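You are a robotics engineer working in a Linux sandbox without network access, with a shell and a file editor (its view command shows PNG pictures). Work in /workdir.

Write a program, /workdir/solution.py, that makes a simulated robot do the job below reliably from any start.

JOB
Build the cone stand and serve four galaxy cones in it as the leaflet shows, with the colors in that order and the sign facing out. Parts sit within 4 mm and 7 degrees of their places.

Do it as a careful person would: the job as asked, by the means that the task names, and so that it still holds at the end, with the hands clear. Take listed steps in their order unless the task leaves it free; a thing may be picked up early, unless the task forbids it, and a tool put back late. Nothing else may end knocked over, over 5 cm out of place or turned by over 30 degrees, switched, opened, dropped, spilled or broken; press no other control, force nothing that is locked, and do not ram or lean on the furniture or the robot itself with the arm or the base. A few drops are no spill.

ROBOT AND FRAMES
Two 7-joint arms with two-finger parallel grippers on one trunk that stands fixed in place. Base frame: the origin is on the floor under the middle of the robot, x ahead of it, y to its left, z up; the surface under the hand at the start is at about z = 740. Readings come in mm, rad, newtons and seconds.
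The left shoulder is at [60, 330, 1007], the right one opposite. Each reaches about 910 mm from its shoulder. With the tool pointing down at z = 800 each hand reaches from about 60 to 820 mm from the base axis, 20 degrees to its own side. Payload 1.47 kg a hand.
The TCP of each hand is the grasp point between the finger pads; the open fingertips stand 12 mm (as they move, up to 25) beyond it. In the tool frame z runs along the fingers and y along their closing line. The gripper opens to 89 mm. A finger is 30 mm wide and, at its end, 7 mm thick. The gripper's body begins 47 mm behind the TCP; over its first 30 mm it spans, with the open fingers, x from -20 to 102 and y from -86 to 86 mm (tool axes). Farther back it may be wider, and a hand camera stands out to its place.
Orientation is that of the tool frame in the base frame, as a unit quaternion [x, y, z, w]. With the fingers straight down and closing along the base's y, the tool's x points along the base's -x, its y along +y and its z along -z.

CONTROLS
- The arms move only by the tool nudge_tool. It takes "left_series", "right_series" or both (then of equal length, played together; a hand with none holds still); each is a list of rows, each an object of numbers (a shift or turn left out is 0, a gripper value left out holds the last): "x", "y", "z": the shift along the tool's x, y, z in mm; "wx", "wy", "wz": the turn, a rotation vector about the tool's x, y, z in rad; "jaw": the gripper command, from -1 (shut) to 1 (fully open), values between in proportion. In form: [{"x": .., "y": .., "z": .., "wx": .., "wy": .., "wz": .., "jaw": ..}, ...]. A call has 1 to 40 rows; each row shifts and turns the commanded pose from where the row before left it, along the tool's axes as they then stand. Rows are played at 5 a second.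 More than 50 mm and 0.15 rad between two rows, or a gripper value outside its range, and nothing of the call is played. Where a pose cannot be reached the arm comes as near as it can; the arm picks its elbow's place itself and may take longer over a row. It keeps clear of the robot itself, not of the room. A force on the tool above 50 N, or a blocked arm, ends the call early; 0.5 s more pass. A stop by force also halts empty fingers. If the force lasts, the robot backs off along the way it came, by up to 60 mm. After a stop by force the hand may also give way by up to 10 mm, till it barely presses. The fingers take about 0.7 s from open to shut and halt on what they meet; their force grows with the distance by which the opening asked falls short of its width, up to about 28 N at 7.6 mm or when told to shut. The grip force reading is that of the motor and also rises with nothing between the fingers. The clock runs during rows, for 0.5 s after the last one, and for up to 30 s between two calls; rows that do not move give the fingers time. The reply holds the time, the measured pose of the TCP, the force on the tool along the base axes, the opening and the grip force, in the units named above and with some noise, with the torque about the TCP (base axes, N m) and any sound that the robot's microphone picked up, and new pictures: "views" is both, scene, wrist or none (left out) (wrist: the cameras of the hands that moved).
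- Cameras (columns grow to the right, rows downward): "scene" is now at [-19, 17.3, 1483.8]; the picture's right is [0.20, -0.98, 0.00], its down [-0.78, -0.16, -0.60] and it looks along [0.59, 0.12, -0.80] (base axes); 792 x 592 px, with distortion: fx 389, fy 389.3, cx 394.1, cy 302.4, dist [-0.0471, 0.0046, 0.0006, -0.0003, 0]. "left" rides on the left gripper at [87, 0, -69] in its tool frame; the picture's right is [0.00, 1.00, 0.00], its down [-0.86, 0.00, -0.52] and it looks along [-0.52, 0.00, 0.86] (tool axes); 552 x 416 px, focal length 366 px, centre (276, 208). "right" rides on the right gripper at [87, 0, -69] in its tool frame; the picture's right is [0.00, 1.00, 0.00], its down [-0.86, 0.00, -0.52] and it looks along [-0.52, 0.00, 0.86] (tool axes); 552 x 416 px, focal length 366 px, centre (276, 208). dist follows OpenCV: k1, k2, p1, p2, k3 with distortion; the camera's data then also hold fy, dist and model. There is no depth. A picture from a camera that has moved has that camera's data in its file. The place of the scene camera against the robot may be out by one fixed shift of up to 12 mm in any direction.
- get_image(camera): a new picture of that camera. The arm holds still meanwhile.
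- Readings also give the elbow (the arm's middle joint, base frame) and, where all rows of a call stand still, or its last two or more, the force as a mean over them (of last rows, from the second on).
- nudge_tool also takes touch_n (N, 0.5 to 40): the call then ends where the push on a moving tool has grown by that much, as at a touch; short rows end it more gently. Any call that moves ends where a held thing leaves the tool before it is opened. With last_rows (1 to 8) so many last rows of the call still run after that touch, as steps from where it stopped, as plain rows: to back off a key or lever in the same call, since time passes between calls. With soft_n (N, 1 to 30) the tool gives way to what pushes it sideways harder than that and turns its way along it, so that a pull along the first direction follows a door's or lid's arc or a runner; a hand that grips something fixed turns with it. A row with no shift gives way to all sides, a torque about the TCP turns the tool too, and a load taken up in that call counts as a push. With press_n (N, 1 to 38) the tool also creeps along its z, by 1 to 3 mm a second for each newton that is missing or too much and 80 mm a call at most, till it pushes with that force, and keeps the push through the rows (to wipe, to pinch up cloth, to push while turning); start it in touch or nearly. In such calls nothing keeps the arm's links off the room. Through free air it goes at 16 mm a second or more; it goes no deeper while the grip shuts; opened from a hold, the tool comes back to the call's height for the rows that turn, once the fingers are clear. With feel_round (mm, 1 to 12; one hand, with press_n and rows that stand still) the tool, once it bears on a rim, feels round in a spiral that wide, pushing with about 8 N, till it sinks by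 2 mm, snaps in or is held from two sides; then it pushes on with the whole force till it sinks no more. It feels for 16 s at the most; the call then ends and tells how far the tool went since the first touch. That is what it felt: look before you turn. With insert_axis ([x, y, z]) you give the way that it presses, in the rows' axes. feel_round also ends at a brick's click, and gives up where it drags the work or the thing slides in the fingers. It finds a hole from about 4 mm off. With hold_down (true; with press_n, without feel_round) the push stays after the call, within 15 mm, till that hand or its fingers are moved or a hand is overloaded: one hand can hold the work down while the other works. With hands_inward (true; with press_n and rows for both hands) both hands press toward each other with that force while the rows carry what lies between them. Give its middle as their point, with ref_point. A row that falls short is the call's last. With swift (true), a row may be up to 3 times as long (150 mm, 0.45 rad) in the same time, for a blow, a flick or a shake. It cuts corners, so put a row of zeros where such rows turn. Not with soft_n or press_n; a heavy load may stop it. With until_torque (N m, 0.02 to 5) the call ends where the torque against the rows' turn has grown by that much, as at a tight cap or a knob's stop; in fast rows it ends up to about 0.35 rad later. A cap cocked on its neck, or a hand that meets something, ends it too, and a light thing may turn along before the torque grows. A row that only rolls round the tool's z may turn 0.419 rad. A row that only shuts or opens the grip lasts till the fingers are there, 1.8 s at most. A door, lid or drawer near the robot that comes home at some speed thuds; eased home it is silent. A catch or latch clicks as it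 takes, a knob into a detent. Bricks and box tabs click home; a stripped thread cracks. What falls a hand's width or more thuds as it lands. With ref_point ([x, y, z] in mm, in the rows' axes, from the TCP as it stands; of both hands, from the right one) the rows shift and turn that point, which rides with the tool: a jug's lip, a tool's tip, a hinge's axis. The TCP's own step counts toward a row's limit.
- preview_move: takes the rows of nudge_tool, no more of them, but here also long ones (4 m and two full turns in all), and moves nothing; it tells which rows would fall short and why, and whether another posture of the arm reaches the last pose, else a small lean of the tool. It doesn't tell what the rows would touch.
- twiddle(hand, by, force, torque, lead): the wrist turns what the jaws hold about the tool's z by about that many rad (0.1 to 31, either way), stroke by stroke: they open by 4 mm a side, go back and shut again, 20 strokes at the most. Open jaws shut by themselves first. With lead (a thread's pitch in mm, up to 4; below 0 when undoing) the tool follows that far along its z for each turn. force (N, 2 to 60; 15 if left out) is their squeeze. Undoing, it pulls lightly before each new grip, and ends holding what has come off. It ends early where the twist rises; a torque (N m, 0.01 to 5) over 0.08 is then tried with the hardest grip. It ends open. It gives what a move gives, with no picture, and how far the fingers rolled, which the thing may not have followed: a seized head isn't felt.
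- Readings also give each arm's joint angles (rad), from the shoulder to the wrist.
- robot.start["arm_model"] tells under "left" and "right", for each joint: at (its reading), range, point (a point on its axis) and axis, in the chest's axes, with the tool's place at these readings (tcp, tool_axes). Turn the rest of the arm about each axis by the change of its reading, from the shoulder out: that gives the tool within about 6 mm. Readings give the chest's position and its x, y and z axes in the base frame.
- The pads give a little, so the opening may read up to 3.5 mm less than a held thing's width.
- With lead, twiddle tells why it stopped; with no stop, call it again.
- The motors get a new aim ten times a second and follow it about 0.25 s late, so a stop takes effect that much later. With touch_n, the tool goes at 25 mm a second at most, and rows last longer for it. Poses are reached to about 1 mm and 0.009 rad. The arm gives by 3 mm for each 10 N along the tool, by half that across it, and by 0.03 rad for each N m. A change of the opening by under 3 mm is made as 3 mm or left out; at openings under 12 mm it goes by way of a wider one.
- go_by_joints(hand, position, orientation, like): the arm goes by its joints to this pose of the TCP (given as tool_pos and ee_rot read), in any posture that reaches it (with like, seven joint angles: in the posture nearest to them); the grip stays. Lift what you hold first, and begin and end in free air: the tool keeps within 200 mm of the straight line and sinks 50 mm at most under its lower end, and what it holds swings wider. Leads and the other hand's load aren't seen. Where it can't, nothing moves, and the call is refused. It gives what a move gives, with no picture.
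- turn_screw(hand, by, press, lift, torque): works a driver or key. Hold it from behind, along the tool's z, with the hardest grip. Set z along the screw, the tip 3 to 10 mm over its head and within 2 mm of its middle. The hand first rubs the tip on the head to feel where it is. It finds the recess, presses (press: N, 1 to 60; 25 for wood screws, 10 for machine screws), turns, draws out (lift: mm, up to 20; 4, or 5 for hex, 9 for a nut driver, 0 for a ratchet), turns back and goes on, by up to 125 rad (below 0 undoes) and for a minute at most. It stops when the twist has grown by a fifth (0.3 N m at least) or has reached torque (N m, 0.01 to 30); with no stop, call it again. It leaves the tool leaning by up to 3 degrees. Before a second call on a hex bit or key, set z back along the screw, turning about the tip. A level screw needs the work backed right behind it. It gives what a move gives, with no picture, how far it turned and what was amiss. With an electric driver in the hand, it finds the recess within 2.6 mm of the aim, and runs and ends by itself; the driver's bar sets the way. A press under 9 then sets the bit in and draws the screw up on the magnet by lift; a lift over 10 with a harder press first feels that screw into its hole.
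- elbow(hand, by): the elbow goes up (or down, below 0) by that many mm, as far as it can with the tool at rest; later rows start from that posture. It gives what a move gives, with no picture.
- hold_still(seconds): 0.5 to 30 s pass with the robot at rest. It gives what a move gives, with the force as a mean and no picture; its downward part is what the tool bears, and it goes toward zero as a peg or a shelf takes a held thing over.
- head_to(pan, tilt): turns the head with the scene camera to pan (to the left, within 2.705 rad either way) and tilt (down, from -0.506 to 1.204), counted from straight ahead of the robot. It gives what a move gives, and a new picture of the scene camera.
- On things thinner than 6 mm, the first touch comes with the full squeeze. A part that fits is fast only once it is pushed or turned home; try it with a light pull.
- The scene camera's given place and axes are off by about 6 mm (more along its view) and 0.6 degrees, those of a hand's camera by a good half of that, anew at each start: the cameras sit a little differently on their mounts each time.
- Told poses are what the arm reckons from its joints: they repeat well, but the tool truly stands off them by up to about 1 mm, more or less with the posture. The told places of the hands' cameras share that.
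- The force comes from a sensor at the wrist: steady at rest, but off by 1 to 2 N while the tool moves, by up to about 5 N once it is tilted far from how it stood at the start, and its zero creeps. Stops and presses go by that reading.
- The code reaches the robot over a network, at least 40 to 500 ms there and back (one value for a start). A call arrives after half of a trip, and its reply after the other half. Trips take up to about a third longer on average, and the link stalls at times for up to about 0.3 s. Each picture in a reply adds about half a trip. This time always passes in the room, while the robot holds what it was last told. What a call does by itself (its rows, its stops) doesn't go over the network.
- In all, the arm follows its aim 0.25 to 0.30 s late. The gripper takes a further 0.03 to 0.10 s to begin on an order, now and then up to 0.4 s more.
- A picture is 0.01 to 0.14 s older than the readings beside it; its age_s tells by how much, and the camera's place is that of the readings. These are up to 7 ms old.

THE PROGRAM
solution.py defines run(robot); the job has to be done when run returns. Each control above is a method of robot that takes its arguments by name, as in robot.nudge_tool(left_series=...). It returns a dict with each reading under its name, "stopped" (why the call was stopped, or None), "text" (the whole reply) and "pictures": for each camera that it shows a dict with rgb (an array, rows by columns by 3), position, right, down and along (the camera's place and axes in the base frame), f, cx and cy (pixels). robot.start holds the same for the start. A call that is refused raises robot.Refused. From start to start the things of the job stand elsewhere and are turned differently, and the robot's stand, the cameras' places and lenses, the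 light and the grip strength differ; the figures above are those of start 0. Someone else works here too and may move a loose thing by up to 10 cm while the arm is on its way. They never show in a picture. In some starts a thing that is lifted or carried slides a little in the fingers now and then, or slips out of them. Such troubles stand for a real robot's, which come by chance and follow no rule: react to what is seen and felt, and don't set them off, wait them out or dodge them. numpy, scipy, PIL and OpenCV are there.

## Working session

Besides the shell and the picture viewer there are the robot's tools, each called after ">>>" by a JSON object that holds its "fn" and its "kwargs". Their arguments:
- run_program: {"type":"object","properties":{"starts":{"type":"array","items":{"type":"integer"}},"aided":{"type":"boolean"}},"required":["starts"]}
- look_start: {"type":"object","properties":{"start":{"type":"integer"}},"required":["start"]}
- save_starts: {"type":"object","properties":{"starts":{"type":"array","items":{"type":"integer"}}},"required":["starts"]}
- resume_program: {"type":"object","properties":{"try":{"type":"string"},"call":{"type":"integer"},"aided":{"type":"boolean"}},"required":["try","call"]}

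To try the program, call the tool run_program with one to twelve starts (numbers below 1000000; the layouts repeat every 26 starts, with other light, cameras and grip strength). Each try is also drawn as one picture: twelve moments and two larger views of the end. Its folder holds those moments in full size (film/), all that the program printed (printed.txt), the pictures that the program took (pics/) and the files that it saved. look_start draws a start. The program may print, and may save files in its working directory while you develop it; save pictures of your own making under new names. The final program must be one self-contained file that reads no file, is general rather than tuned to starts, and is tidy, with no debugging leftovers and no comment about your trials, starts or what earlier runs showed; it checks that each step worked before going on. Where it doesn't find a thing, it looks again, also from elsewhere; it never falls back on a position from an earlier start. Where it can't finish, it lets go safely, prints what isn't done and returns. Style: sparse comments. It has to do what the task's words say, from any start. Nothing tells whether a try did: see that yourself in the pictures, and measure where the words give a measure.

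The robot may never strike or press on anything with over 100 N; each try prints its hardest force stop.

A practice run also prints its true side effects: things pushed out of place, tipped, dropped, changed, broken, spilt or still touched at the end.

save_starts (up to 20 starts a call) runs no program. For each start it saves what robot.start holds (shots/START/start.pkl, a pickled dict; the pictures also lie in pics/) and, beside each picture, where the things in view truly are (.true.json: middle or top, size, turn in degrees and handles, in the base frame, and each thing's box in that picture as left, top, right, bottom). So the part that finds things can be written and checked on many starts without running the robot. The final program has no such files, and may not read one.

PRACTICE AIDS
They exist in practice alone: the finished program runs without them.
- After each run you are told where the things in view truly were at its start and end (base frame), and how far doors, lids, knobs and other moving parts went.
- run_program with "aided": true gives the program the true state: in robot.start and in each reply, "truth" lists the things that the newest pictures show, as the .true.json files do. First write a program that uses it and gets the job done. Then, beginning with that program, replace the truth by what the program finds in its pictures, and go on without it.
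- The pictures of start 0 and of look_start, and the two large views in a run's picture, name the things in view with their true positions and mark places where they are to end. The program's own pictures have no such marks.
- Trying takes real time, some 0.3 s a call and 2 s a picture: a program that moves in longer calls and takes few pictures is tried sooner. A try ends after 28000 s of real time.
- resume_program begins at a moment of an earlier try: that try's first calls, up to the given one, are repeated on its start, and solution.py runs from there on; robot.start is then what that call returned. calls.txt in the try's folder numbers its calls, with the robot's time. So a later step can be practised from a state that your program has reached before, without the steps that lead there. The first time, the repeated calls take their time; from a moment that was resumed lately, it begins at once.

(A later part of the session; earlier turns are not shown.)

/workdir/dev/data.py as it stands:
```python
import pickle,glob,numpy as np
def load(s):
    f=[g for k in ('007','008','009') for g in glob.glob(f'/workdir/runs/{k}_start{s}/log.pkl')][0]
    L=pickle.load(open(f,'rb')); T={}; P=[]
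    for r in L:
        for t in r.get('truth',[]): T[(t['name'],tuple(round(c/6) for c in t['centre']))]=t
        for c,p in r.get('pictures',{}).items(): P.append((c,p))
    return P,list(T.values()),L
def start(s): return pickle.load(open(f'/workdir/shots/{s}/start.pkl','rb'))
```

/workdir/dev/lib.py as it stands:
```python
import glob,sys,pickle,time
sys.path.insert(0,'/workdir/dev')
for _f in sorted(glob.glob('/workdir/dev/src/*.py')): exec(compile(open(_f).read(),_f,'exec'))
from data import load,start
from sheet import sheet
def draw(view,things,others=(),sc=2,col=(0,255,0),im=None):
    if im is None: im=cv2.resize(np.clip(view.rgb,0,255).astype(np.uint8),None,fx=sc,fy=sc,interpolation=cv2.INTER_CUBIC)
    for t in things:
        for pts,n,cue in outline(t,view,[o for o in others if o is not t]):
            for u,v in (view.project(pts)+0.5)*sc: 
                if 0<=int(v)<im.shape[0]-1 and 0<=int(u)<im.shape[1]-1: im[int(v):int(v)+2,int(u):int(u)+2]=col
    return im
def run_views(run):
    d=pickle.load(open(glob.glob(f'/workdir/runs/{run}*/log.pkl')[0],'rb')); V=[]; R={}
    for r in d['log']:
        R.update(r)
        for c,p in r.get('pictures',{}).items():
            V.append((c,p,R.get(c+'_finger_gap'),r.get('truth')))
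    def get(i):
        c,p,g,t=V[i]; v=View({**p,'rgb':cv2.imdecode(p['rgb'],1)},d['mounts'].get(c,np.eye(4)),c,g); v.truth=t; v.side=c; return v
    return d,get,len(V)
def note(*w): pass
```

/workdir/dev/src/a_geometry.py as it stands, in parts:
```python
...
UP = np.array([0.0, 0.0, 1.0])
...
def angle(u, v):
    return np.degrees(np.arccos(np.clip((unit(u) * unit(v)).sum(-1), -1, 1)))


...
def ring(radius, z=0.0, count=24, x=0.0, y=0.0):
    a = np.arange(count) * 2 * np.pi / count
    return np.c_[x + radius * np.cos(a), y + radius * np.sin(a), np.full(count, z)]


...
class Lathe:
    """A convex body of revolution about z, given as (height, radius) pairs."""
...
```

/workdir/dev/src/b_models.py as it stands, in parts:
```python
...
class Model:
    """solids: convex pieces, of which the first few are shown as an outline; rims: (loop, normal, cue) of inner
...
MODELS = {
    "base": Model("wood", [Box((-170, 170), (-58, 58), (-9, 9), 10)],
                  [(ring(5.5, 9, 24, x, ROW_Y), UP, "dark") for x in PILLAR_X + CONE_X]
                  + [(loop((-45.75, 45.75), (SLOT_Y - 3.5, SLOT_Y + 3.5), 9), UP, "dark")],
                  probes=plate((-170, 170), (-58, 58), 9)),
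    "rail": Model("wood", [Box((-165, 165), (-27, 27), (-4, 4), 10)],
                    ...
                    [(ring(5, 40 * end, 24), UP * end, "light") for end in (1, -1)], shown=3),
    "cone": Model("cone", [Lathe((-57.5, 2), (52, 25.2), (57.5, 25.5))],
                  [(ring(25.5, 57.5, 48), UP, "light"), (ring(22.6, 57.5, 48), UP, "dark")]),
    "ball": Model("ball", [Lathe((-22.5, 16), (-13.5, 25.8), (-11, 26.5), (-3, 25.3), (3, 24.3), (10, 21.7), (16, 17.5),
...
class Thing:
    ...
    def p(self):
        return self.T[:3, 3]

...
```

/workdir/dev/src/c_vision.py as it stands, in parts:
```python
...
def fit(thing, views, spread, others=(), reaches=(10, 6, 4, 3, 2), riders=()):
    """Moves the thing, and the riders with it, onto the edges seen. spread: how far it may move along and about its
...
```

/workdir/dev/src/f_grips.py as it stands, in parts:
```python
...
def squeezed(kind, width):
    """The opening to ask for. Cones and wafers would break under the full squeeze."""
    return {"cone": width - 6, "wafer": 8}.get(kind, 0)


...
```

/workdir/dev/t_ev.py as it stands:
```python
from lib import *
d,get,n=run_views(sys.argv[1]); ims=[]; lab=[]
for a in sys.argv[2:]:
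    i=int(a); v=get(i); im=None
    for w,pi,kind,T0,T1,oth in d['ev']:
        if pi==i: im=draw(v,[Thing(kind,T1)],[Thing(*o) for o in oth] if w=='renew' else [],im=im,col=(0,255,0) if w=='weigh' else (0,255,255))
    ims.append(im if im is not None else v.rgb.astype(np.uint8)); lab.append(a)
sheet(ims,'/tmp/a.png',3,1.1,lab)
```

```bash
cd /workdir/runs/022_start7; cat notes.txt | cut -c1-190
```

```text
[74 p21 144s] check leaflet [769.2, 106.8, 740.0] d[-4.8, 6.8, 0.0] 0.0deg 0.76
[74 p21 144s] seek rail@[651, 372, 765] 0.93
[74 p21 144s] seek cone board@[650, 421, 740] 0.88
[74 p21 144s] seek topping board@[652, -200, 740] 0.89
[74 p21 144s] seek sign@[798, -214, 771] 0.98
[74 p21 144s] seek wafer@[725, -247, 783] 0.97
[74 p21 144s] seek wafer@[617, -248, 783] 0.92
[74 p21 144s] seek wafer@[653, -247, 783] 0.90
[74 p21 144s] seek wafer@[689, -247, 783] 0.86
[74 p21 144s] seek ball@[892, -273, 763] 0.97
[74 p21 144s] seek ball@[541, -187, 772] 0.94
[74 p21 144s] seek ball@[678, 96, 763] 0.92
[74 p21 144s] seek ball@[725, -314, 763] 0.92
[74 p21 144s] seek cone@[453, 464, 762]^[-0.9, 0.43, 0.07] 0.95
[74 p21 144s] seek cone@[528, 525, 754]^[-0.97, 0.11, 0.2] 0.78
[74 p21 144s] seek cone@[615, 268, 755]^[-0.96, 0.2, 0.2] 0.73
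[74 p21 144s] seek cone@[488, 271, 754]^[-0.0, -0.98, 0.2] 0.65
[74 p21 144s] seek pillar@[741, -155, 791] 0.94
[74 p21 144s] seek pillar@[628, -178, 791] 0.89
[74 p21 144s] leaflet ['blue', 'pink', 'black', 'purple'] 0.60
[74 p21 144s] step 
[74 p21 144s] plan sign@[798, -214, 771] 0 True 4.34 right 6.00
[82 p22 192s] renew sign [797.2, -213.9, 771.1] d[-1.1, 0.3, 0.1] 1.5deg 0.99 err[0.2, 1.1, -0.9] tilt0.3/0
[86 p23 197s] renew sign [797.0, -213.8, 771.1] d[-0.2, 0.2, -0.0] 0.3deg 0.99 err[0.0, 1.2, -0.9] tilt0.6/0
[90 p23 204s] gripped sign@[797, -214, 771] 5.90 6.00
[94 p24 210s] weigh sign [793.9, -212.4, 837.5] d[-0.3, 0.1, 0.3] 0.4deg 0.78 err[-0.1, 0.6, -0.5] tilt4.4/4
[97 p25 217s] weigh sign [428.0, 33.9, 806.6] d[0.4, -0.0, 0.4] 0.3deg 0.87 err[0.0, -0.1, -0.4] tilt0.4/1
[97 p25 217s] stand base [444.9, 74.0, 749.5] d[0.2, -0.3, -0.0] 0.0deg 0.97 208 err[-0.1, -0.0, 0.5] tilt0.1/0
[102 p25 225s] insert sign [0.0, 0.0] -0.37 True [0.2, -0.3, 0.5]
[109 p27 234s] renew sign [428.2, 36.1, 772.6] d[-1.1, 0.5, -1.4] 1.3deg 0.95 err[-0.8, 1.1, -1.4] tilt1.2/0
[109 p27 234s] step 
[109 p27 234s] plan pillar@[628, -178, 791] 0 True 0.30 right 21.91
[116 p28 244s] renew pillar [627.7, -177.7, 790.3] d[-0.7, -0.1, -1.2] 0.1deg 0.89 err[-0.3, 0.3, -0.7] tilt0.3/0
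[121 p29 251s] renew pillar [628.0, -177.6, 791.0] d[0.2, 0.1, 0.7] 0.1deg 0.86 err[-0.0, 0.4, 0.0] tilt0.4/0
[125 p29 258s] gripped pillar@[628, -178, 791] 22.00 21.91
[129 p30 263s] weigh pillar [626.0, -178.9, 856.1] d[-0.7, 0.2, 0.7] 2.1deg 0.63 err[-1.0, 0.1, 1.1] tilt2.4/0
[132 p31 271s] weigh pillar [312.7, 142.6, 825.8] d[0.0, -0.1, 0.8] 1.2deg 0.68 err[-0.3, -0.4, 1.8] tilt1.5/2
[132 p31 271s] stand base [444.7, 74.8, 749.5] d[-0.2, 0.9, 0.0] 0.0deg 0.97 272 err[-0.3, 0.8, 0.5] tilt0.1/0
[137 p31 280s] insert pillar [0.0, 0.0] 1.47 True [0.2, -0.6, 0.8]
[144 p33 289s] renew pillar [313.2, 143.0, 790.8] d[-0.0, -0.2, -2.0] 0.4deg 0.83 err[0.2, 0.0, -0.2] tilt0.4/0
[144 p33 289s] step 
[144 p33 289s] plan pillar@[741, -155, 791] 1 True 0.92 right 21.91
[151 p34 301s] renew pillar [741.1, -154.7, 789.8] d[-0.2, -0.2, -1.6] 0.3deg 0.90 err[0.1, 0.3, -1.2] tilt0.2/0
[156 p35 307s] renew pillar [740.9, -154.5, 790.3] d[-0.2, 0.2, 0.4] 0.3deg 0.90 err[-0.1, 0.5, -0.7] tilt0.2/0
[160 p35 314s] gripped pillar@[741, -155, 790] 22.00 21.91
[164 p36 320s] weigh pillar [740.0, -154.6, 855.5] d[-0.4, -0.3, -0.5] 0.1deg 0.69 err[-1.0, 0.4, -1.5] tilt0.5/1
[167 p37 326s] weigh pillar [587.4, 30.8, 823.8] d[0.2, 0.1, 0.2] 0.4deg 0.70 err[-0.6, -0.2, -1.2] tilt0.5/0
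[167 p37 326s] stand base [445.0, 74.3, 749.5] d[0.2, -0.6, -0.0] 0.0deg 0.95 234 err[-0.0, 0.3, 0.5] tilt0.1/0
[172 p37 334s] insert pillar [0.0, 0.0] 5.48 True [0.0, -0.3, 0.7]
[176 p38 338s] weigh pillar [587.2, 30.5, 824.7] d[-0.2, -0.2, 0.1] 0.8deg 0.77 err[0.2, -0.5, -1.3] tilt1.0/1
[176 p38 338s] stand base [445.2, 74.2, 749.5] d[0.2, -0.1, 0.0] 0.0deg 0.85 239 err[0.2, 0.2, 0.5] tilt0.1/0
[181 p38 347s] insert pillar [0.0, 0.0] -1.63 False [-0.8, -0.5, 2.2]
[188 p40 356s] renew pillar [587.2, 31.5, 790.5] d[-0.4, -0.1, 0.5] 0.2deg 0.58 err[-0.8, 0.5, -0.5] tilt0.4/0
[188 p40 356s] step 
[188 p40 356s] plan rail@[651, 372, 765] 0 True 2.42 left 54.00
[196 p41 375s] renew rail [650.8, 371.6, 763.8] d[0.2, -0.2, -0.8] 0.2deg 0.97 err[-0.2, 0.6, -0.2] tilt0.2/0
[201 p42 381s] renew rail [650.8, 371.6, 763.8] d[0.1, 0.0, 0.1] 0.1deg 0.98 err[-0.2, 0.6, -0.2] tilt0.2/0
[205 p42 388s] gripped rail@[651, 372, 764] 54.00 54.00
[209 p43 394s] weigh rail [651.1, 371.6, 829.8] d[0.7, 0.0, 0.8] 0.2deg 1.00 err[0.1, 0.6, -0.2] tilt0.2/0
[212 p44 401s] weigh rail [450.0, 86.5, 859.6] d[0.0, -0.1, -0.0] 0.1deg 0.91 err[-0.0, 0.5, -0.4] tilt0.2/0
[212 p44 401s] stand base [445.4, 74.5, 749.5] d[0.2, 0.4, 0.0] 0.0deg 0.29 127 err[0.4, 0.5, 0.5] tilt0.1/0
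[217 p44 409s] insert rail [0.0, 0.0] 0.08 False [-0.8, -0.1, 2.4]
[224 p46 418s] renew rail [449.7, 86.8, 827.8] d[-0.8, 0.2, -0.8] 0.1deg 0.91 err[-0.3, -0.2, -0.2] tilt0.2/0
[224 p46 418s] step 
[224 p46 418s] plan cone@[453, 464, 762]^[-0.9, 0.43, 0.07] 0 True 3.08 left 51.00
[231 p47 429s] renew cone [455.4, 466.5, 761.8] d[2.5, 3.0, -0.1] 3.8deg 0.99 err[0.4, -0.5, 0.8] tilt88.7/87
[236 p48 435s] renew cone [455.5, 466.2, 762.8] d[0.1, -0.3, 1.0] 0.3deg 0.98 err[0.5, -0.8, 1.8] tilt88.9/87
[240 p48 442s] gripped cone@[456, 466, 763]^[-0.88, 0.48, 0.02] 48.10 51.00
[244 p49 448s] weigh cone [441.2, 460.4, 826.0] d[-0.6, 0.5, 0.7] 2.2deg 1.00 err[-0.8, 0.4, 1.0] tilt91.7/87
[247 p50 455s] weigh cone [354.3, 125.6, 916.3] d[-0.0, 0.0, 0.1] 0.1deg 1.00 err[-0.7, -1.4, 1.3] tilt0.0/5
[247 p50 455s] stand base [445.2, 74.2, 749.5] d[0.0, 0.0, 0.0] 0.0deg 0.00 0 err[0.2, 0.2, 0.5] tilt0.1/0
[252 p50 466s] insert cone [0.0, 0.0] 9.96 True [0.4, -0.7, 0.1]
[256 p51 474s] weigh cone [354.9, 126.2, 917.0] d[-0.2, 0.1, 0.2] 0.3deg 1.00 err[-1.1, -0.8, 1.0] tilt0.3/5
[256 p51 474s] stand base [445.2, 74.2, 749.5] d[0.0, 0.0, 0.0] 0.0deg 0.00 0 err[0.2, 0.2, 0.5] tilt0.1/0
[261 p51 485s] insert cone [0.0, 0.0] 9.73 True [0.5, -0.9, 0.4]
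[264 p51 490s] insert cone [4.0, 0.0] 9.66 True [0.6, -1.0, 0.2]
[267 p51 495s] insert cone [2.0, 3.5] 9.28 True [0.6, -1.0, 0.4]
[270 p51 501s] insert cone [-2.0, 3.5] 9.21 True [0.6, -1.0, 0.2]
[273 p51 506s] insert cone [-4.0, 0.0] 9.32 True [0.5, -1.0, 0.1]
[276 p51 511s] insert cone [-2.0, -3.5] 9.30 True [0.3, -0.9, -0.3]
[279 p51 517s] insert cone [2.0, -3.5] 9.27 True [0.4, -0.9, -0.1]
[283 p52 524s] weigh cone [353.6, 126.5, 917.0] d[-1.4, 0.7, 0.6] 1.6deg 1.00 err[-0.4, -1.5, 1.0] tilt1.4/5
[283 p52 524s] stand base [445.2, 74.2, 749.5] d[0.0, 0.0, 0.0] 0.0deg 0.00 0 err[0.2, 0.2, 0.5] tilt0.1/0
[288 p52 535s] insert cone [8.4, 0.0] 9.14 True [0.7, -0.8, 0.0]
[291 p52 541s] insert cone [6.8, 4.9] 8.63 True [0.4, -1.1, -0.2]
[294 p52 547s] insert cone [2.6, 8.0] 8.35 True [0.9, -0.7, 0.4]
[297 p52 552s] insert cone [-2.6, 8.0] 8.11 True [0.6, -1.1, -0.3]
[300 p52 558s] insert cone [-6.8, 4.9] 8.33 True [0.6, -1.0, 0.5]
[303 p52 563s] insert cone [-8.4, 0.0] 8.42 True [0.2, -0.8, -0.2]
[306 p52 569s] insert cone [-6.8, -4.9] 8.53 True [0.5, -0.8, 0.4]
[309 p52 576s] insert cone [-2.6, -8.0] -1.09 True [1.0, -0.8, 0.3]
[316 p54 586s] renew cone [355.1, 124.3, 804.9] d[-0.3, 1.0, 0.1] 2.7deg 1.00 err[-0.9, -1.7, -1.1] tilt4.4/2
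[316 p54 586s] step 
[316 p54 586s] plan cone@[488, 271, 754]^[-0.0, -0.98, 0.2] 1 True 3.57 left 51.00
[323 p55 601s] renew cone [487.7, 272.6, 754.2] d[0.2, 1.4, 0.6] 2.9deg 1.00 err[-0.3, 1.6, 0.2] tilt81.4/79
[328 p56 607s] renew cone [487.4, 272.9, 755.4] d[-0.3, 0.3, 1.2] 0.3deg 0.99 err[-0.6, 1.9, 1.4] tilt81.1/79
[332 p56 614s] gripped cone@[487, 273, 755]^[-0.01, -0.99, 0.15] 47.50 51.00
[336 p57 620s] weigh cone [486.6, 271.8, 816.6] d[0.4, -1.1, 0.6] 2.5deg 0.97 err[-0.4, -0.2, 1.6] tilt83.5/78
[339 p58 626s] weigh cone [418.1, 98.6, 916.1] d[-0.1, -0.0, 0.1] 0.1deg 0.99 err[0.1, 0.6, 1.1] tilt0.8/5
[339 p58 626s] stand base [445.2, 74.2, 749.5] d[0.0, 0.0, 0.0] 0.0deg 0.00 0 err[0.2, 0.2, 0.5] tilt0.1/0
[343 p58 637s] insert cone [0.0, 0.0] 9.50 True [0.0, 0.4, 0.4]
[347 p59 644s] weigh cone [418.6, 99.3, 916.5] d[0.1, 0.0, 0.0] 0.1deg 0.99 err[0.6, 1.3, 0.5] tilt0.5/5
[347 p59 644s] stand base [445.2, 74.2, 749.5] d[0.0, 0.0, 0.0] 0.0deg 0.00 0 err[0.2, 0.2, 0.5] tilt0.1/0
[352 p59 656s] insert cone [0.0, 0.0] 9.43 True [0.2, 0.4, 0.5]
[355 p59 661s] insert cone [4.0, 0.0] 9.42 True [-0.1, 0.4, 0.6]
[358 p59 666s] insert cone [2.0, 3.5] 9.45 True [-0.2, 0.4, 0.3]
[361 p59 672s] insert cone [-2.0, 3.5] 9.21 True [0.0, 0.2, 0.1]
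[364 p59 677s] insert cone [-4.0, 0.0] 8.95 True [-0.1, 0.2, 0.4]
[367 p59 683s] insert cone [-2.0, -3.5] 8.92 True [-0.1, 0.3, 0.5]
[370 p59 688s] insert cone [2.0, -3.5] 9.06 True [-0.2, 0.2, 0.3]
[374 p60 696s] weigh cone [416.5, 99.3, 917.1] d[-0.4, 0.9, 0.4] 0.9deg 1.00 err[0.5, 0.3, 0.1] tilt0.9/5
[374 p60 696s] stand base [445.2, 74.2, 749.5] d[0.0, 0.0, 0.0] 0.0deg 0.00 0 err[0.2, 0.2, 0.5] tilt0.1/0
[379 p60 707s] insert cone [8.4, 0.0] 9.51 True [0.1, 0.7, 0.5]
[382 p60 714s] insert cone [6.8, 4.9] -0.15 True [-0.4, 0.2, 0.8]
[389 p62 723s] renew cone [419.1, 102.2, 804.2] d[-1.8, 0.5, -1.7] 4.6deg 0.97 err[1.1, 1.2, -1.8] tilt2.4/0
[389 p62 723s] step 
[389 p62 723s] plan cone@[528, 525, 754]^[-0.97, 0.11, 0.2] 2 True 3.84 left 51.00
[396 p63 734s] renew cone [529.0, 524.5, 754.3] d[1.2, -0.2, 0.0] 2.7deg 1.00 err[-0.0, 0.5, 0.3] tilt81.4/79
[401 p64 740s] renew cone [529.5, 524.5, 755.2] d[0.5, -0.0, 0.9] 1.1deg 0.99 err[0.5, 0.5, 1.2] tilt82.5/79
[405 p64 747s] gripped cone@[529, 524, 755]^[-0.99, 0.11, 0.13] 47.50 51.00
[409 p65 753s] weigh cone [528.2, 523.6, 816.7] d[-1.5, 0.4, 0.3] 1.8deg 1.00 err[-0.8, 0.6, 1.7] tilt83.9/78
[412 p66 761s] weigh cone [480.1, 74.9, 915.6] d[0.0, -0.0, 0.3] 0.6deg 1.00 err[-0.9, -1.1, 1.6] tilt0.2/6
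[412 p66 761s] stand base [445.2, 74.2, 749.5] d[0.0, 0.0, 0.0] 0.0deg 0.00 0 err[0.2, 0.2, 0.5] tilt0.1/0
[417 p66 772s] insert cone [0.0, 0.0] 9.81 True [0.1, -0.8, -0.1]
[421 p67 780s] weigh cone [482.0, 75.9, 917.2] d[-0.5, 0.1, 0.3] 0.5deg 1.00 err[-0.0, -1.1, 1.2] tilt0.5/6
[421 p67 780s] stand base [445.2, 74.2, 749.5] d[0.0, 0.0, 0.0] 0.0deg 0.00 0 err[0.2, 0.2, 0.5] tilt0.1/0
[426 p67 791s] insert cone [0.0, 0.0] 10.45 True [0.5, -0.8, 0.5]
[429 p67 796s] insert cone [4.0, 0.0] 10.20 True [0.0, -1.0, 0.7]
[432 p67 802s] insert cone [2.0, 3.5] 9.47 True [0.5, -0.9, 0.1]
[435 p67 807s] insert cone [-2.0, 3.5] 9.88 True [0.3, -0.9, 0.7]
[438 p67 812s] insert cone [-4.0, 0.0] 10.13 True [0.5, -0.9, 0.2]
[441 p67 817s] insert cone [-2.0, -3.5] 9.76 True [0.3, -1.0, -0.1]
[444 p67 822s] insert cone [2.0, -3.5] 9.95 True [0.5, -1.1, 0.4]
[448 p68 830s] weigh cone [480.3, 75.2, 917.1] d[-1.2, 0.3, 0.6] 1.2deg 0.99 err[-0.7, -0.8, 1.1] tilt1.1/7
[448 p68 830s] stand base [445.2, 74.2, 749.5] d[0.0, 0.0, 0.0] 0.0deg 0.00 0 err[0.2, 0.2, 0.5] tilt0.1/0
[453 p68 841s] insert cone [8.4, 0.0] 9.69 True [0.8, -0.8, 0.2]
[456 p68 846s] insert cone [6.8, 4.9] 9.33 True [0.6, -1.0, 0.5]
[459 p68 852s] insert cone [2.6, 8.0] 9.07 True [0.5, -1.2, 0.3]
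[462 p68 857s] insert cone [-2.6, 8.0] 9.21 True [0.7, -1.0, -0.2]
[465 p68 863s] insert cone [-6.8, 4.9] 9.10 True [0.6, -1.0, 0.1]
[468 p68 868s] insert cone [-8.4, 0.0] 9.33 True [0.5, -0.9, 0.6]
[471 p68 874s] insert cone [-6.8, -4.9] 9.48 True [0.3, -0.9, 0.1]
[474 p68 881s] insert cone [-2.6, -8.0] -0.06 True [0.4, -1.0, 0.6]
[481 p70 890s] renew cone [480.9, 73.0, 805.4] d[-1.4, 0.7, -0.7] 3.7deg 0.94 err[-0.1, -1.0, -0.6] tilt3.6/2
[481 p70 890s] step 
[481 p70 890s] plan cone@[615, 268, 755]^[-0.96, 0.2, 0.2] 3 True 3.20 left 51.00
[487 p71 903s] renew cone [615.4, 267.1, 754.0] d[0.4, -0.5, -0.5] 0.1deg 0.68 err[0.4, 0.1, 0.0] tilt78.5/78
[491 p72 908s] renew cone [614.9, 267.3, 755.2] d[-0.5, 0.2, 1.1] 0.1deg 0.66 err[-0.1, 0.3, 1.2] tilt78.6/78
[495 p72 915s] gripped cone@[615, 267, 755]^[-0.96, 0.2, 0.2] 48.10 51.00
[499 p73 920s] weigh cone [614.7, 266.9, 816.2] d[-0.1, 0.2, -1.1] 3.3deg 0.93 err[-1.3, -0.1, 0.2] tilt82.0/78
[502 p74 928s] weigh cone [544.5, 46.9, 915.2] d[-0.2, -0.6, -0.5] 0.1deg 0.95 err[-0.5, -1.1, 0.2] tilt0.4/3
[502 p74 928s] stand base [444.9, 74.8, 749.5] d[-0.3, 0.7, -0.0] 0.0deg 0.95 170 err[-0.1, 0.8, 0.5] tilt0.1/0
[507 p74 940s] insert cone [0.0, 0.0] -0.63 False [-0.6, 0.0, 3.4]
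[514 p76 950s] renew cone [544.3, 47.7, 804.5] d[-1.3, -1.4, -1.1] 0.8deg 0.71 err[-0.7, -0.3, -1.5] tilt0.8/0
[514 p76 950s] step 
[514 p76 950s] plan purple ball@[541, -187, 772] 3 True 8.59 right 52.92
[522 p77 972s] renew purple ball [541.7, -187.3, 773.8] d[0.4, -0.3, 1.7] 1.8deg 0.80 err[0.7, -0.3, 2.8] tilt1.6/0
[527 p78 978s] renew purple ball [541.5, -187.1, 773.2] d[-0.2, 0.2, -0.6] 0.2deg 0.77 err[0.5, -0.1, 2.2] tilt1.7/0
[531 p78 985s] gripped purple ball@[541, -187, 773] 53.30 52.92
[535 p79 990s] weigh purple ball [541.8, -188.2, 838.6] d[0.9, 0.4, 0.1] 4.4deg 0.68 err[0.8, -0.2, 1.6] tilt4.9/1
[538 p80 996s] weigh purple ball [545.0, 48.9, 910.7] d[0.1, 0.2, 0.1] 0.2deg 0.72 err[0.0, 0.9, 1.7] tilt0.3/5
[538 p80 996s] stand base [444.8, 74.1, 749.5] d[-0.0, -0.7, -0.0] 0.0deg 0.91 362 err[-0.2, 0.1, 0.5] tilt0.1/0
[538 p80 996s] renew cone [544.1, 46.7, 803.8] d[-0.2, -0.2, -0.7] 0.8deg 0.57 err[-0.9, -1.3, -2.2] tilt0.6/0
[542 p80 1004s] insert ball [0.0, 0.0] 2.59 True [0.4, 0.0, 0.6]
[549 p82 1014s] renew purple ball [544.1, 47.2, 879.4] d[-0.6, 0.5, -0.3] 1.9deg 0.76 err[0.1, 1.2, 2.4] tilt2.1/1
[549 p82 1014s] step 
[549 p82 1014s] plan pink ball@[678, 96, 763] 1 True 8.98 left 52.92
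[557 p83 1035s] renew pink ball [678.2, 96.3, 763.2] d[0.2, 0.1, -0.1] 2.4deg 0.00 err?
[557 p83 1035s] trouble the pink ball is no longer where it was
[557 p83 1035s] step 
[564 p85 1046s] check leaflet [769.5, 105.3, 740.0] d[0.3, -1.6, 0.0] 0.0deg 0.89
[564 p85 1046s] check pink ball [677.5, 96.4, 763.3] d[-0.5, 0.1, 0.1] 4.1deg 0.00 err?
[564 p85 1046s] check cone [479.7, 74.3, 805.6] d[-0.9, 1.4, 0.2] 3.8deg 0.89 err[-0.3, 0.3, 0.6] tilt0.6/0
[564 p85 1046s] check cone [544.3, 46.2, 799.4] d[0.2, -0.5, -4.4] 1.5deg 0.25 err[-0.7, -1.8, -5.6] tilt1.1/1
[564 p85 1046s] seek ball@[680, 11, 762] 0.92
[564 p85 1046s] seek cone@[636, -242, 756]^[0.97, -0.07, 0.22] 0.28
[564 p85 1046s] seek cone@[707, -242, 756]^[-0.97, -0.05, 0.23] 0.22
[564 p85 1046s] seek cone@[544, 48, 804] 0.20
[564 p85 1046s] seek cone@[684, -232, 751]^[-0.85, 0.5, 0.17] 0.11
[564 p85 1046s] seek cone@[658, -232, 751]^[-0.83, 0.52, 0.19] 0.10
[564 p85 1046s] seek cone@[713, -232, 751]^[-0.84, 0.51, 0.17] 0.09
[564 p85 1046s] seek cone@[651, -232, 752]^[0.82, 0.54, 0.19] 0.08
[564 p85 1046s] seek cone@[761, 472, 803] 0.00
[572 p87 1066s] seek cone@[544, 48, 804] 0.20
[572 p87 1066s] seek cone@[800, 495, 759]^[-0.32, -0.91, 0.26] 0.07
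[572 p87 1066s] seek cone@[680, -244, 753]^[0.97, -0.11, 0.2] 0.02
[572 p87 1066s] seek cone@[698, -244, 753]^[-0.97, -0.11, 0.21] 0.02
[572 p87 1066s] seek cone@[761, 473, 803] 0.00
[615 p100 1139s] check sign [429.7, 35.6, 774.0] d[1.5, -0.2, 1.4] 0.7deg 0.94 err[0.7, 0.6, 0.0] tilt0.9/0
[615 p100 1139s] check cone [418.5, 100.9, 806.0] d[-0.2, -1.2, 1.7] 2.1deg 0.90 err[0.5, -0.1, -0.0] tilt0.4/0
[615 p100 1139s] seek cone@[545, 47, 804] 0.22
[615 p100 1139s] seek cone@[539, 470, 803] 0.01
[615 p100 1139s] seek cone@[612, 471, 803] 0.01
[615 p100 1139s] seek cone@[687, 469, 800]^[-0.01, -0.05, 1.0] 0.00
[615 p100 1139s] seek cone@[760, 471, 797] 0.00
[664 p113 1223s] seek cone@[545, 47, 803] 0.28
[664 p113 1223s] seek cone@[761, 472, 804] 0.00
[664 p113 1223s] seek cone@[614, 470, 804] 0.00
[664 p113 1223s] seek cone@[687, 470, 799]^[0.0, -0.05, 1.0] 0.00
[664 p113 1223s] seek cone@[539, 470, 802] 0.00
[673 p115 1258s] seek cone@[544, 48, 806] 0.37
[673 p115 1258s] seek cone@[614, 471, 804] 0.00
[673 p115 1258s] seek cone@[761, 471, 804] 0.00
[673 p115 1258s] seek cone@[539, 470, 802] 0.00
[673 p115 1258s] seek cone@[687, 470, 799]^[0.0, -0.05, 1.0] 0.00
Traceback (most recent call last):
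  File "solution.py", line 1627, in run
    try: _run(_R)
         ~~~~^^^^
  File "solution.py", line 1550, in run
    job.build()
    ~~~~~~~~~^^
  File "solution.py", line 1526, in build
    self.recover()
    ~~~~~~~~~~~~^^
  File "solution.py", line 1512, in recover
    self.take_stock(self.look_at(spot, 400, 2))
    ~~~~~~~~~~~~~~~^^^^^^^^^^^^^^^^^^^^^^^^^^^^
  File "solution.py", line 1272, in take_stock
    raise Stuck(f"a {self.missing()[0]} could not be found")
<run_path>.Stuck: a cone could not be found
cpu 100
```

View /workdir/runs/022_start7/film.png

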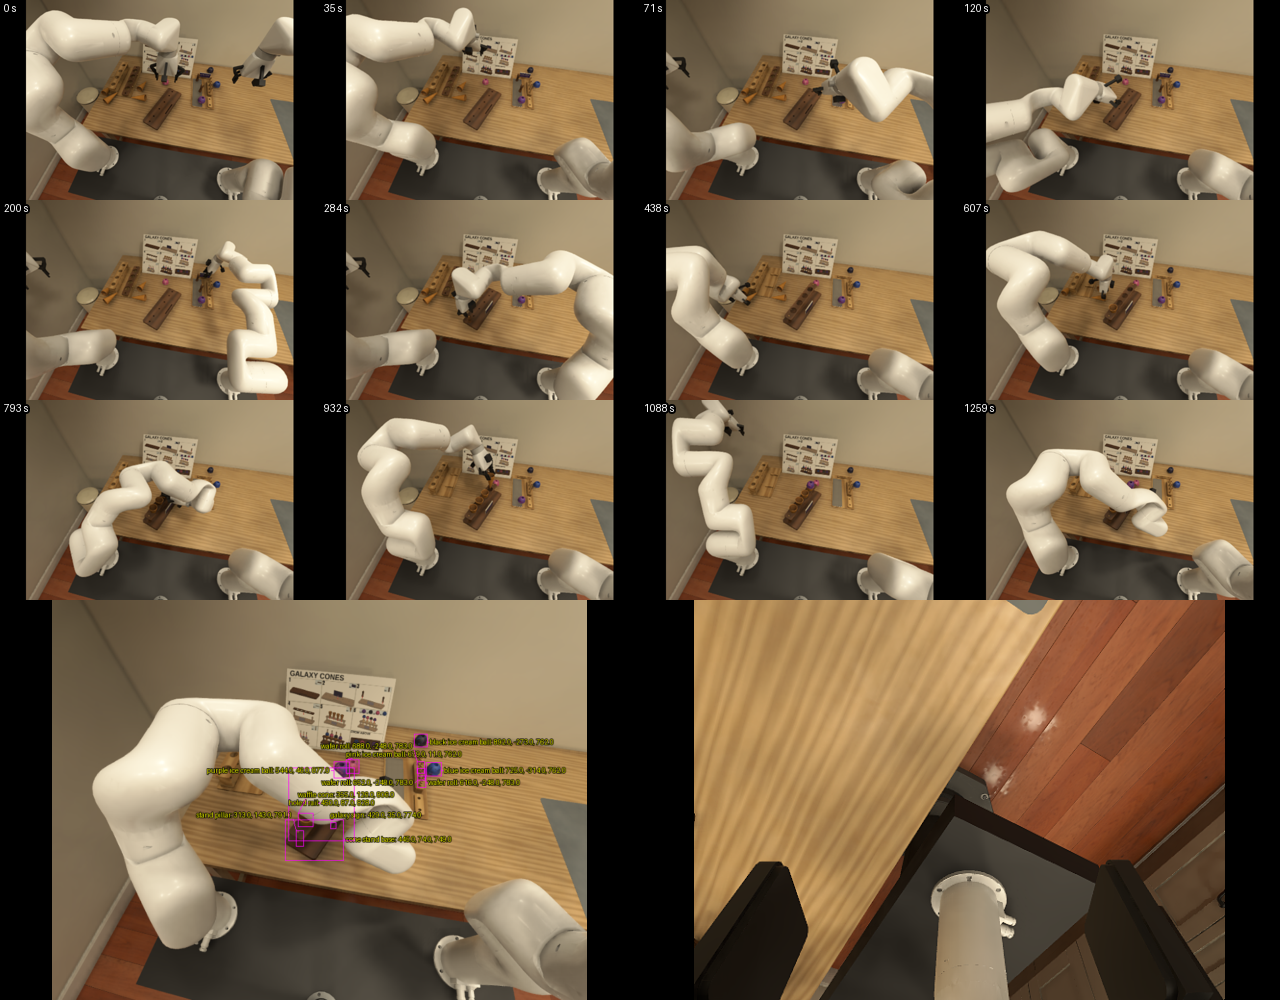

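```bash
cd /workdir/dev; export OMP_NUM_THREADS=1 OPENBLAS_NUM_THREADS=1; python3 t_ev.py 022 55 56 57 58 74 80; cat t_zoom.py sheet.py
```

```text
from lib import *
d,get,n=run_views(sys.argv[1]); ims=[]
for a in sys.argv[2:]:
    i,u,v=map(int,a.split(',')); im=get(i).rgb.astype(np.uint8)[max(0,v-52):v+52,max(0,u-69):u+69]; ims.append(im)
sheet(ims,'/tmp/a.png',3,1.0,sys.argv[2:])
import pickle,cv2,numpy as np,sys
def pics(run):
    L=pickle.load(open(run+'/log.pkl','rb'))
    return [p for r in L for c,p in r.get('pictures',{}).items()]
def sheet(ims,name,cols=3,sc=1.0,labels=None):
    ims=[cv2.resize(im[...,::-1],(int(552*sc),int(416*sc)),interpolation=cv2.INTER_CUBIC) for im in ims]
    for i,im in enumerate(ims): cv2.putText(im,str(labels[i] if labels else i),(5,22),0,0.7,(0,255,255),2)
    while len(ims)%cols: ims.append(ims[0]*0)
    cv2.imwrite(name,np.vstack([np.hstack(ims[i:i+cols]) for i in range(0,len(ims),cols)]))
if __name__=='__main__':
    P=pics(sys.argv[1]); idx=[int(a) for a in sys.argv[3:]] or range(len(P))
    sheet([P[i]['rgb'] for i in idx],sys.argv[2],labels=list(idx)); print(len(P))
```

View /tmp/a.png

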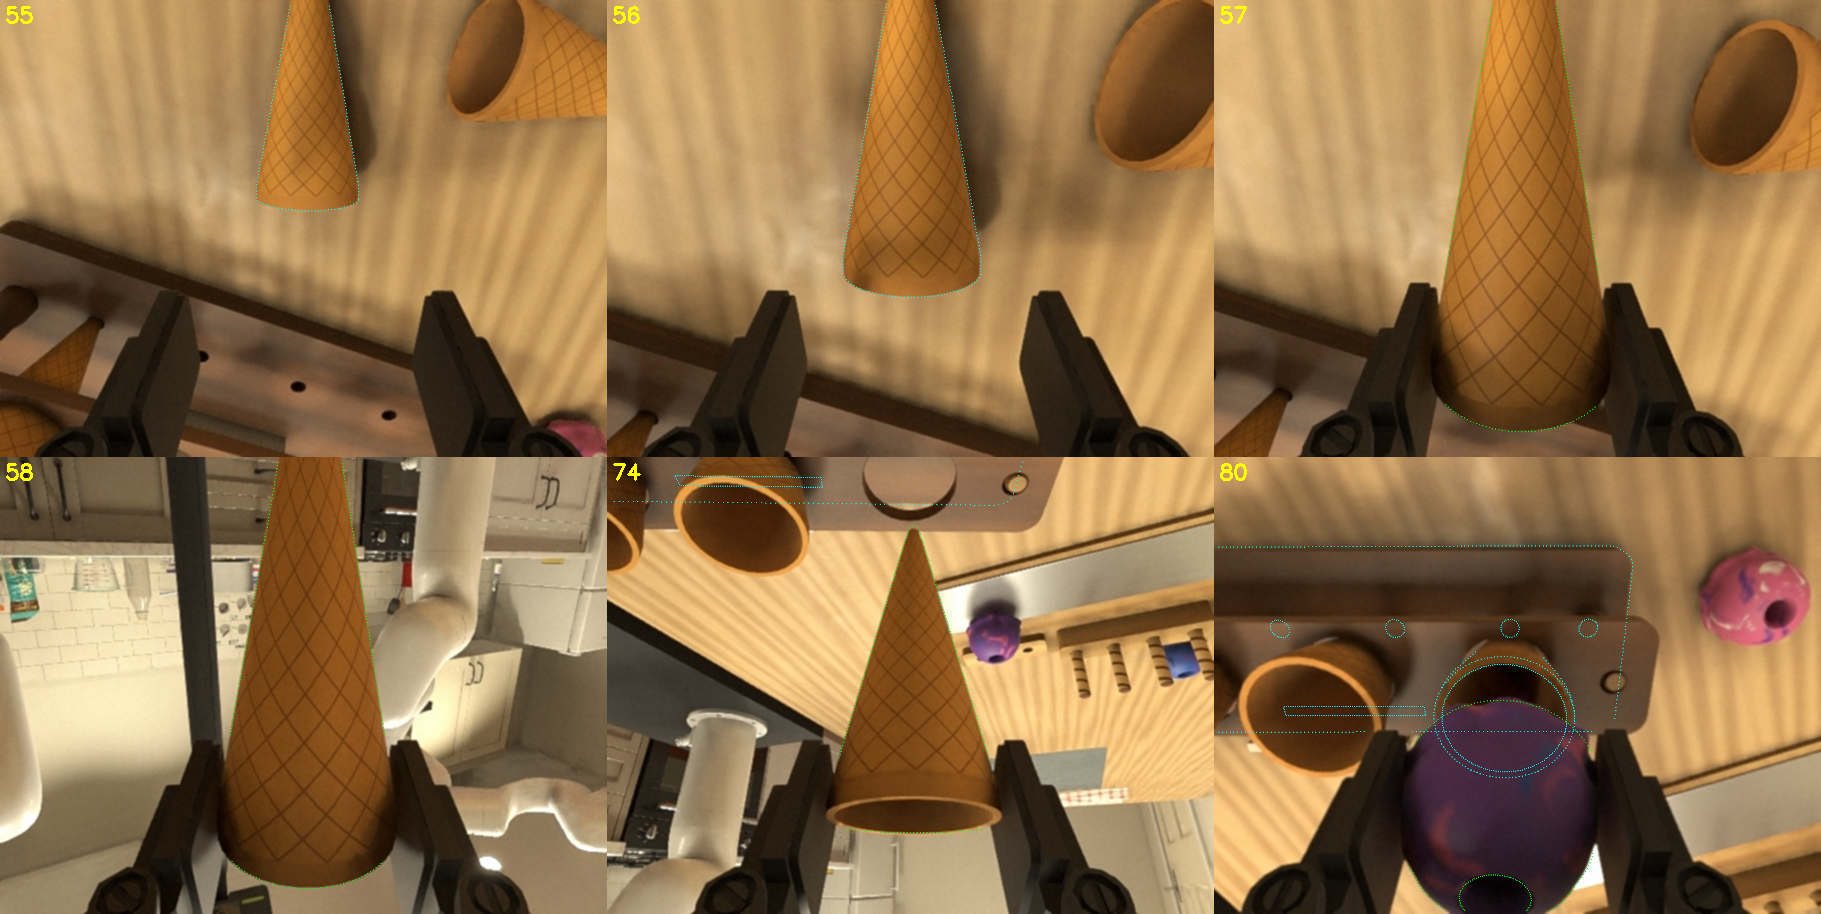

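```bash
cd /workdir/dev; export OMP_NUM_THREADS=1 OPENBLAS_NUM_THREADS=1; cat > t_shape.py <<'EOF'
from lib import *
d,get,n=run_views('022')
ev={(pi,w):(T1,oth) for w,pi,kind,T0,T1,oth in d['ev'] if kind=='cone'}
# in-hand pictures: (index, true tilt)
groups=[[55,56],[63,64],[71,72],[47,48]]
def setm(r0,r1,r2,h1=48,rm=None):
    prof=[(-57.5,r0),(h1,r1),(57.5,r2)]
    MODELS['cone']=Model('cone',[Lathe(*prof)],[(ring(r2,57.5,48),UP,'light'),(ring(22.6,57.5,48),UP,'dark')])
V={i:get(i) for i in (55,56,57,63,64,65,71,72,73,47,48,49,58,66,50,74)}
def test():
    out=''
    for g in groups:
        t,s,c=fit(Thing('cone',ev[g[1],'renew'][0]),[V[i] for i in g],(3,3,3,5,5,1e-3),(),(6,4,3,2,2))
        out+=f' {angle(t.axis,UP):.1f}/{t.p[2]:.1f}'
    out+=' |'
    for i in (57,65,73,49,58,66,50,74):
        t,s,c=fit(Thing('cone',ev[i,'weigh'][0]),[V[i]],(3,3,3,8,8,1e-3),(),(6,4,3,2,2,2))
        out+=f' {angle(t.axis,UP):.1f}({s:.2f})'
    return out
print('true 79/754 79/754 78/754 87/761 | 78 78 78 87 5 6 5 3')
for r0,r1,r2,h1 in [(2,25.2,25.5,52),(2,23.5,25.5,48),(2.5,23.5,25.5,48),(3,23.5,25.5,48),(3.5,23.5,25.5,48),(2.5,23.2,25.1,48),(3,23.2,25,48),(3,24,25,48),(3,24,25.5,48),(4,23.6,25.4,48)]:
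    setm(r0,r1,r2,h1); print(r0,r1,r2,h1,test())
EOF
python3 t_shape.py; python3 t_zoom.py 022 74,276,100 74,240,290 74,320,290 57,220,330 56,276,230 48,276,200
```

```text
true 79/754 79/754 78/754 87/761 | 78 78 78 87 5 6 5 3
2 25.2 25.5 52  81.2/755.4 82.4/755.3 78.5/755.2 88.6/762.6 | 83.9(0.97) 84.1(1.00) 82.1(0.91) 92.1(1.00) 0.6(1.00) 0.3(0.99) 0.1(0.98) 0.4(0.94)
2 23.5 25.5 48  80.8/756.6 81.5/755.8 78.8/755.8 88.6/763.3 | 81.0(0.99) 81.8(1.00) 80.3(0.94) 90.2(0.98) 1.5(0.99) 2.4(0.99) 1.8(0.98) 1.4(0.95)
2.5 23.5 25.5 48  79.7/755.6 80.6/754.5 78.6/755.6 87.7/762.4 | 79.2(0.98) 80.3(0.98) 79.3(0.96) 88.4(0.98) 3.0(0.98) 4.0(0.99) 3.3(0.98) 2.4(0.97)
3 23.5 25.5 48  78.9/754.7 80.1/754.0 78.4/755.4 86.6/761.3 | 77.2(0.95) 78.6(0.97) 78.6(0.98) 86.5(0.95) 4.9(0.95) 5.7(1.00) 4.9(0.95) 3.2(0.98)
3.5 23.5 25.5 48  77.8/753.7 79.4/753.1 78.1/755.0 85.7/760.3 | 75.4(0.94) 81.2(0.81) 77.8(0.98) 84.6(0.93) 6.9(0.93) 7.6(0.97) 6.7(0.94) 4.1(0.94)
2.5 23.2 25.1 48  79.6/756.1 80.2/755.2 78.4/755.5 87.3/763.0 | 77.6(0.96) 78.9(0.98) 78.6(0.99) 86.9(0.96) 4.6(0.97) 5.3(1.00) 4.5(0.96) 3.2(0.99)
3 23.2 25 48  78.6/755.3 79.9/754.8 78.3/755.3 86.3/762.1 | 75.5(0.93) 76.7(0.96) 77.7(0.98) 84.6(0.94) 6.9(0.94) 7.5(0.96) 6.7(0.92) 4.1(0.60)
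3 24 25 48  78.3/754.3 78.5/753.2 78.1/755.0 86.1/761.1 | 78.7(0.99) 79.6(0.99) 79.2(0.97) 87.8(0.98) 3.7(0.98) 4.8(1.00) 4.1(0.98) 2.5(0.97)
3 24 25.5 48  78.9/754.3 79.4/753.2 78.3/755.2 86.7/761.0 | 78.8(0.98) 79.8(0.99) 79.2(0.99) 87.9(0.99) 3.4(0.99) 4.6(1.00) 3.8(0.97) 2.5(0.97)
4 23.6 25.4 48  76.3/753.1 78.2/752.2 77.9/754.6 85.9/760.6 | 73.4(0.93) 80.8(0.80) 76.7(0.63) 82.4(0.90) 8.9(0.91) 9.8(0.94) 9.1(0.92) 4.8(0.54)
```

View /tmp/a.png

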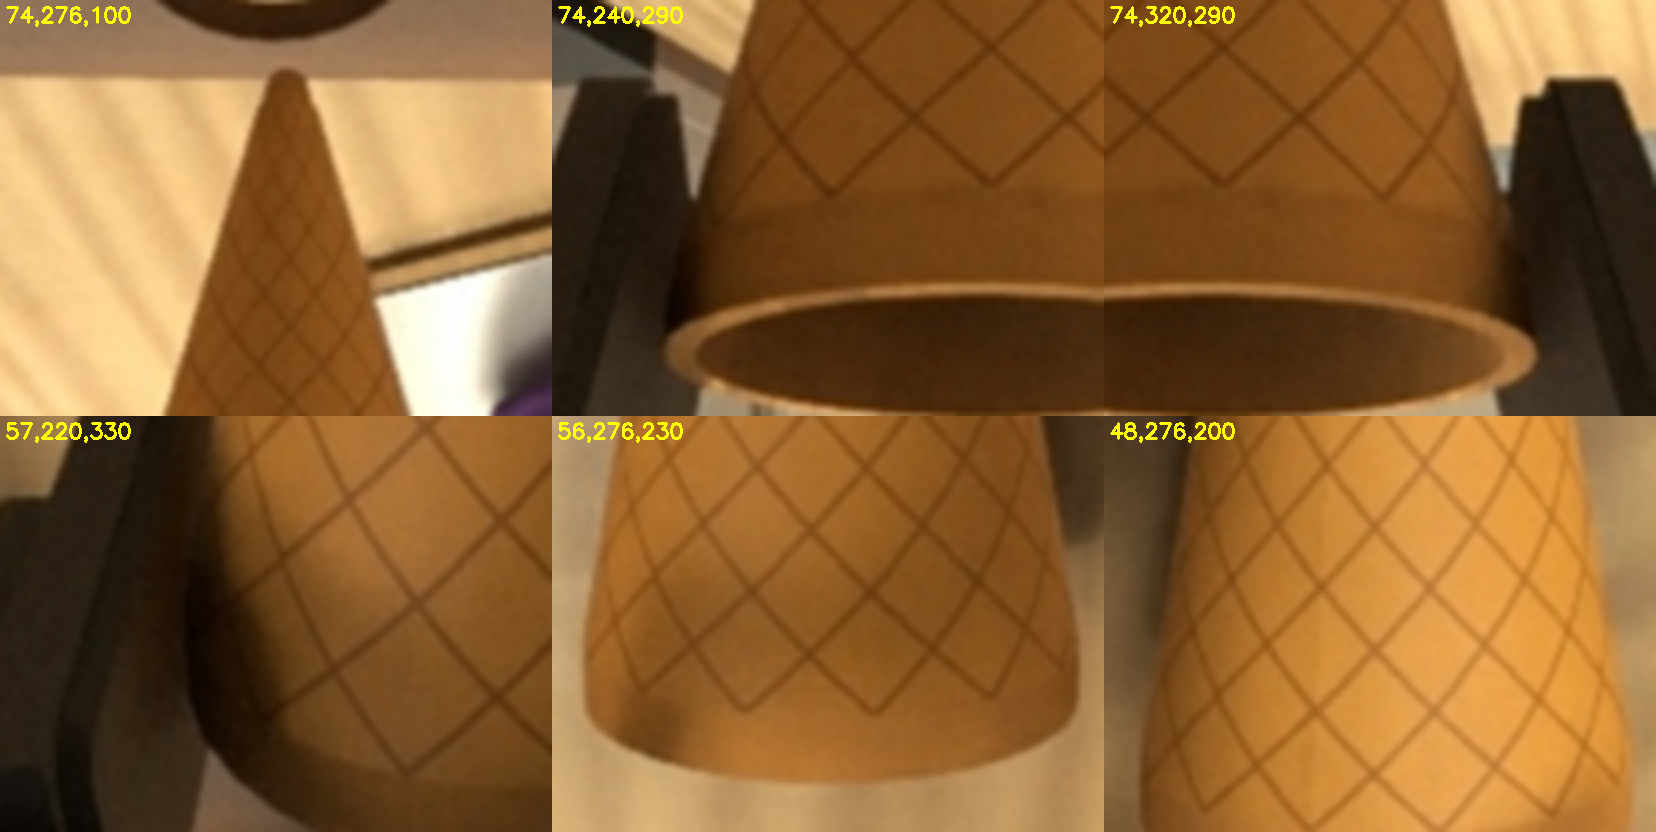

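```bash
cd /workdir/dev; export OMP_NUM_THREADS=1 OPENBLAS_NUM_THREADS=1; sed -i '/^for r0,r1,r2,h1 in/,$d' t_shape.py; cat >> t_shape.py <<'EOF'
for prof in [[(-57.5,1.8),(-56,3.4),(50,24.3),(57.5,25.3)],[(-57.5,1.8),(-56,3.4),(50,24.2),(57.5,25.0)],[(-57.5,1.8),(-56,3.5),(50,24.4),(57.5,25.0)],[(-57.5,1.8),(-56,3.5),(50,24.4),(57.5,25.5)],[(-57.5,1.8),(-56,3.6),(50,24.5),(57.5,25.3)],[(-57.5,1.8),(-56,3.7),(50,24.7),(57.5,25.2)]]:
    MODELS['cone']=Model('cone',[Lathe(*prof)],[(ring(prof[-1][1],57.5,48),UP,'light'),(ring(22.6,57.5,48),UP,'dark')])
    print(prof[1:],'\n',test())
EOF
python3 t_shape.py
```

```text
true 79/754 79/754 78/754 87/761 | 78 78 78 87 5 6 5 3
[(-56, 3.4), (50, 24.3), (57.5, 25.3)] 
  78.7/754.4 79.3/753.4 78.3/755.3 86.4/761.0 | 77.9(0.98) 79.2(0.98) 79.0(0.97) 87.1(0.99) 4.2(0.99) 5.3(1.00) 4.5(0.99) 2.8(0.97)
[(-56, 3.4), (50, 24.2), (57.5, 25.0)] 
  78.2/754.5 78.6/753.4 78.2/755.2 86.0/761.1 | 77.5(0.99) 78.8(0.97) 78.7(0.98) 86.7(0.98) 4.4(1.00) 5.6(1.00) 5.0(0.99) 3.1(0.98)
[(-56, 3.5), (50, 24.4), (57.5, 25.0)] 
  77.9/754.0 78.1/752.9 78.0/755.1 85.8/760.7 | 78.0(0.97) 78.9(1.00) 78.9(0.99) 87.1(0.98) 4.3(0.99) 5.4(1.00) 4.6(0.98) 2.8(0.97)
[(-56, 3.5), (50, 24.4), (57.5, 25.5)] 
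  78.6/753.9 79.6/753.2 78.2/755.0 86.3/760.5 | 77.9(0.98) 79.1(0.99) 79.0(0.98) 87.2(0.98) 4.1(0.98) 5.2(1.00) 4.5(0.97) 2.8(0.97)
[(-56, 3.6), (50, 24.5), (57.5, 25.3)] 
  78.1/753.6 79.0/752.9 78.1/755.0 86.0/760.4 | 77.9(0.98) 79.1(0.99) 79.0(0.98) 87.2(0.98) 4.0(0.99) 5.2(1.00) 4.7(0.99) 2.8(0.97)
[(-56, 3.7), (50, 24.7), (57.5, 25.2)] 
  77.8/753.2 78.3/752.2 77.8/754.6 85.6/760.0 | 78.3(0.99) 79.2(0.99) 79.1(0.97) 87.4(0.98) 4.1(0.98) 5.1(1.00) 4.5(0.99) 2.7(0.97)
```

```bash
cd /workdir/dev; export OMP_NUM_THREADS=1 OPENBLAS_NUM_THREADS=1; sed -i 's/Lathe((-57.5, 2), (52, 25.2), (57.5, 25.5))/Lathe((-57.5, 1.8), (-56, 3.4), (50, 24.2), (57.5, 25.1))/; s/(ring(25.5, 57.5, 48), UP, "light")/(ring(25.1, 57.5, 48), UP, "light")/' src/b_models.py; sed -i 's/"cone": width - 6/"cone": width - 5.3/' src/f_grips.py; python3 t_ev.py 022 77 78 79 81 82 85
```

```text
(no output)
```

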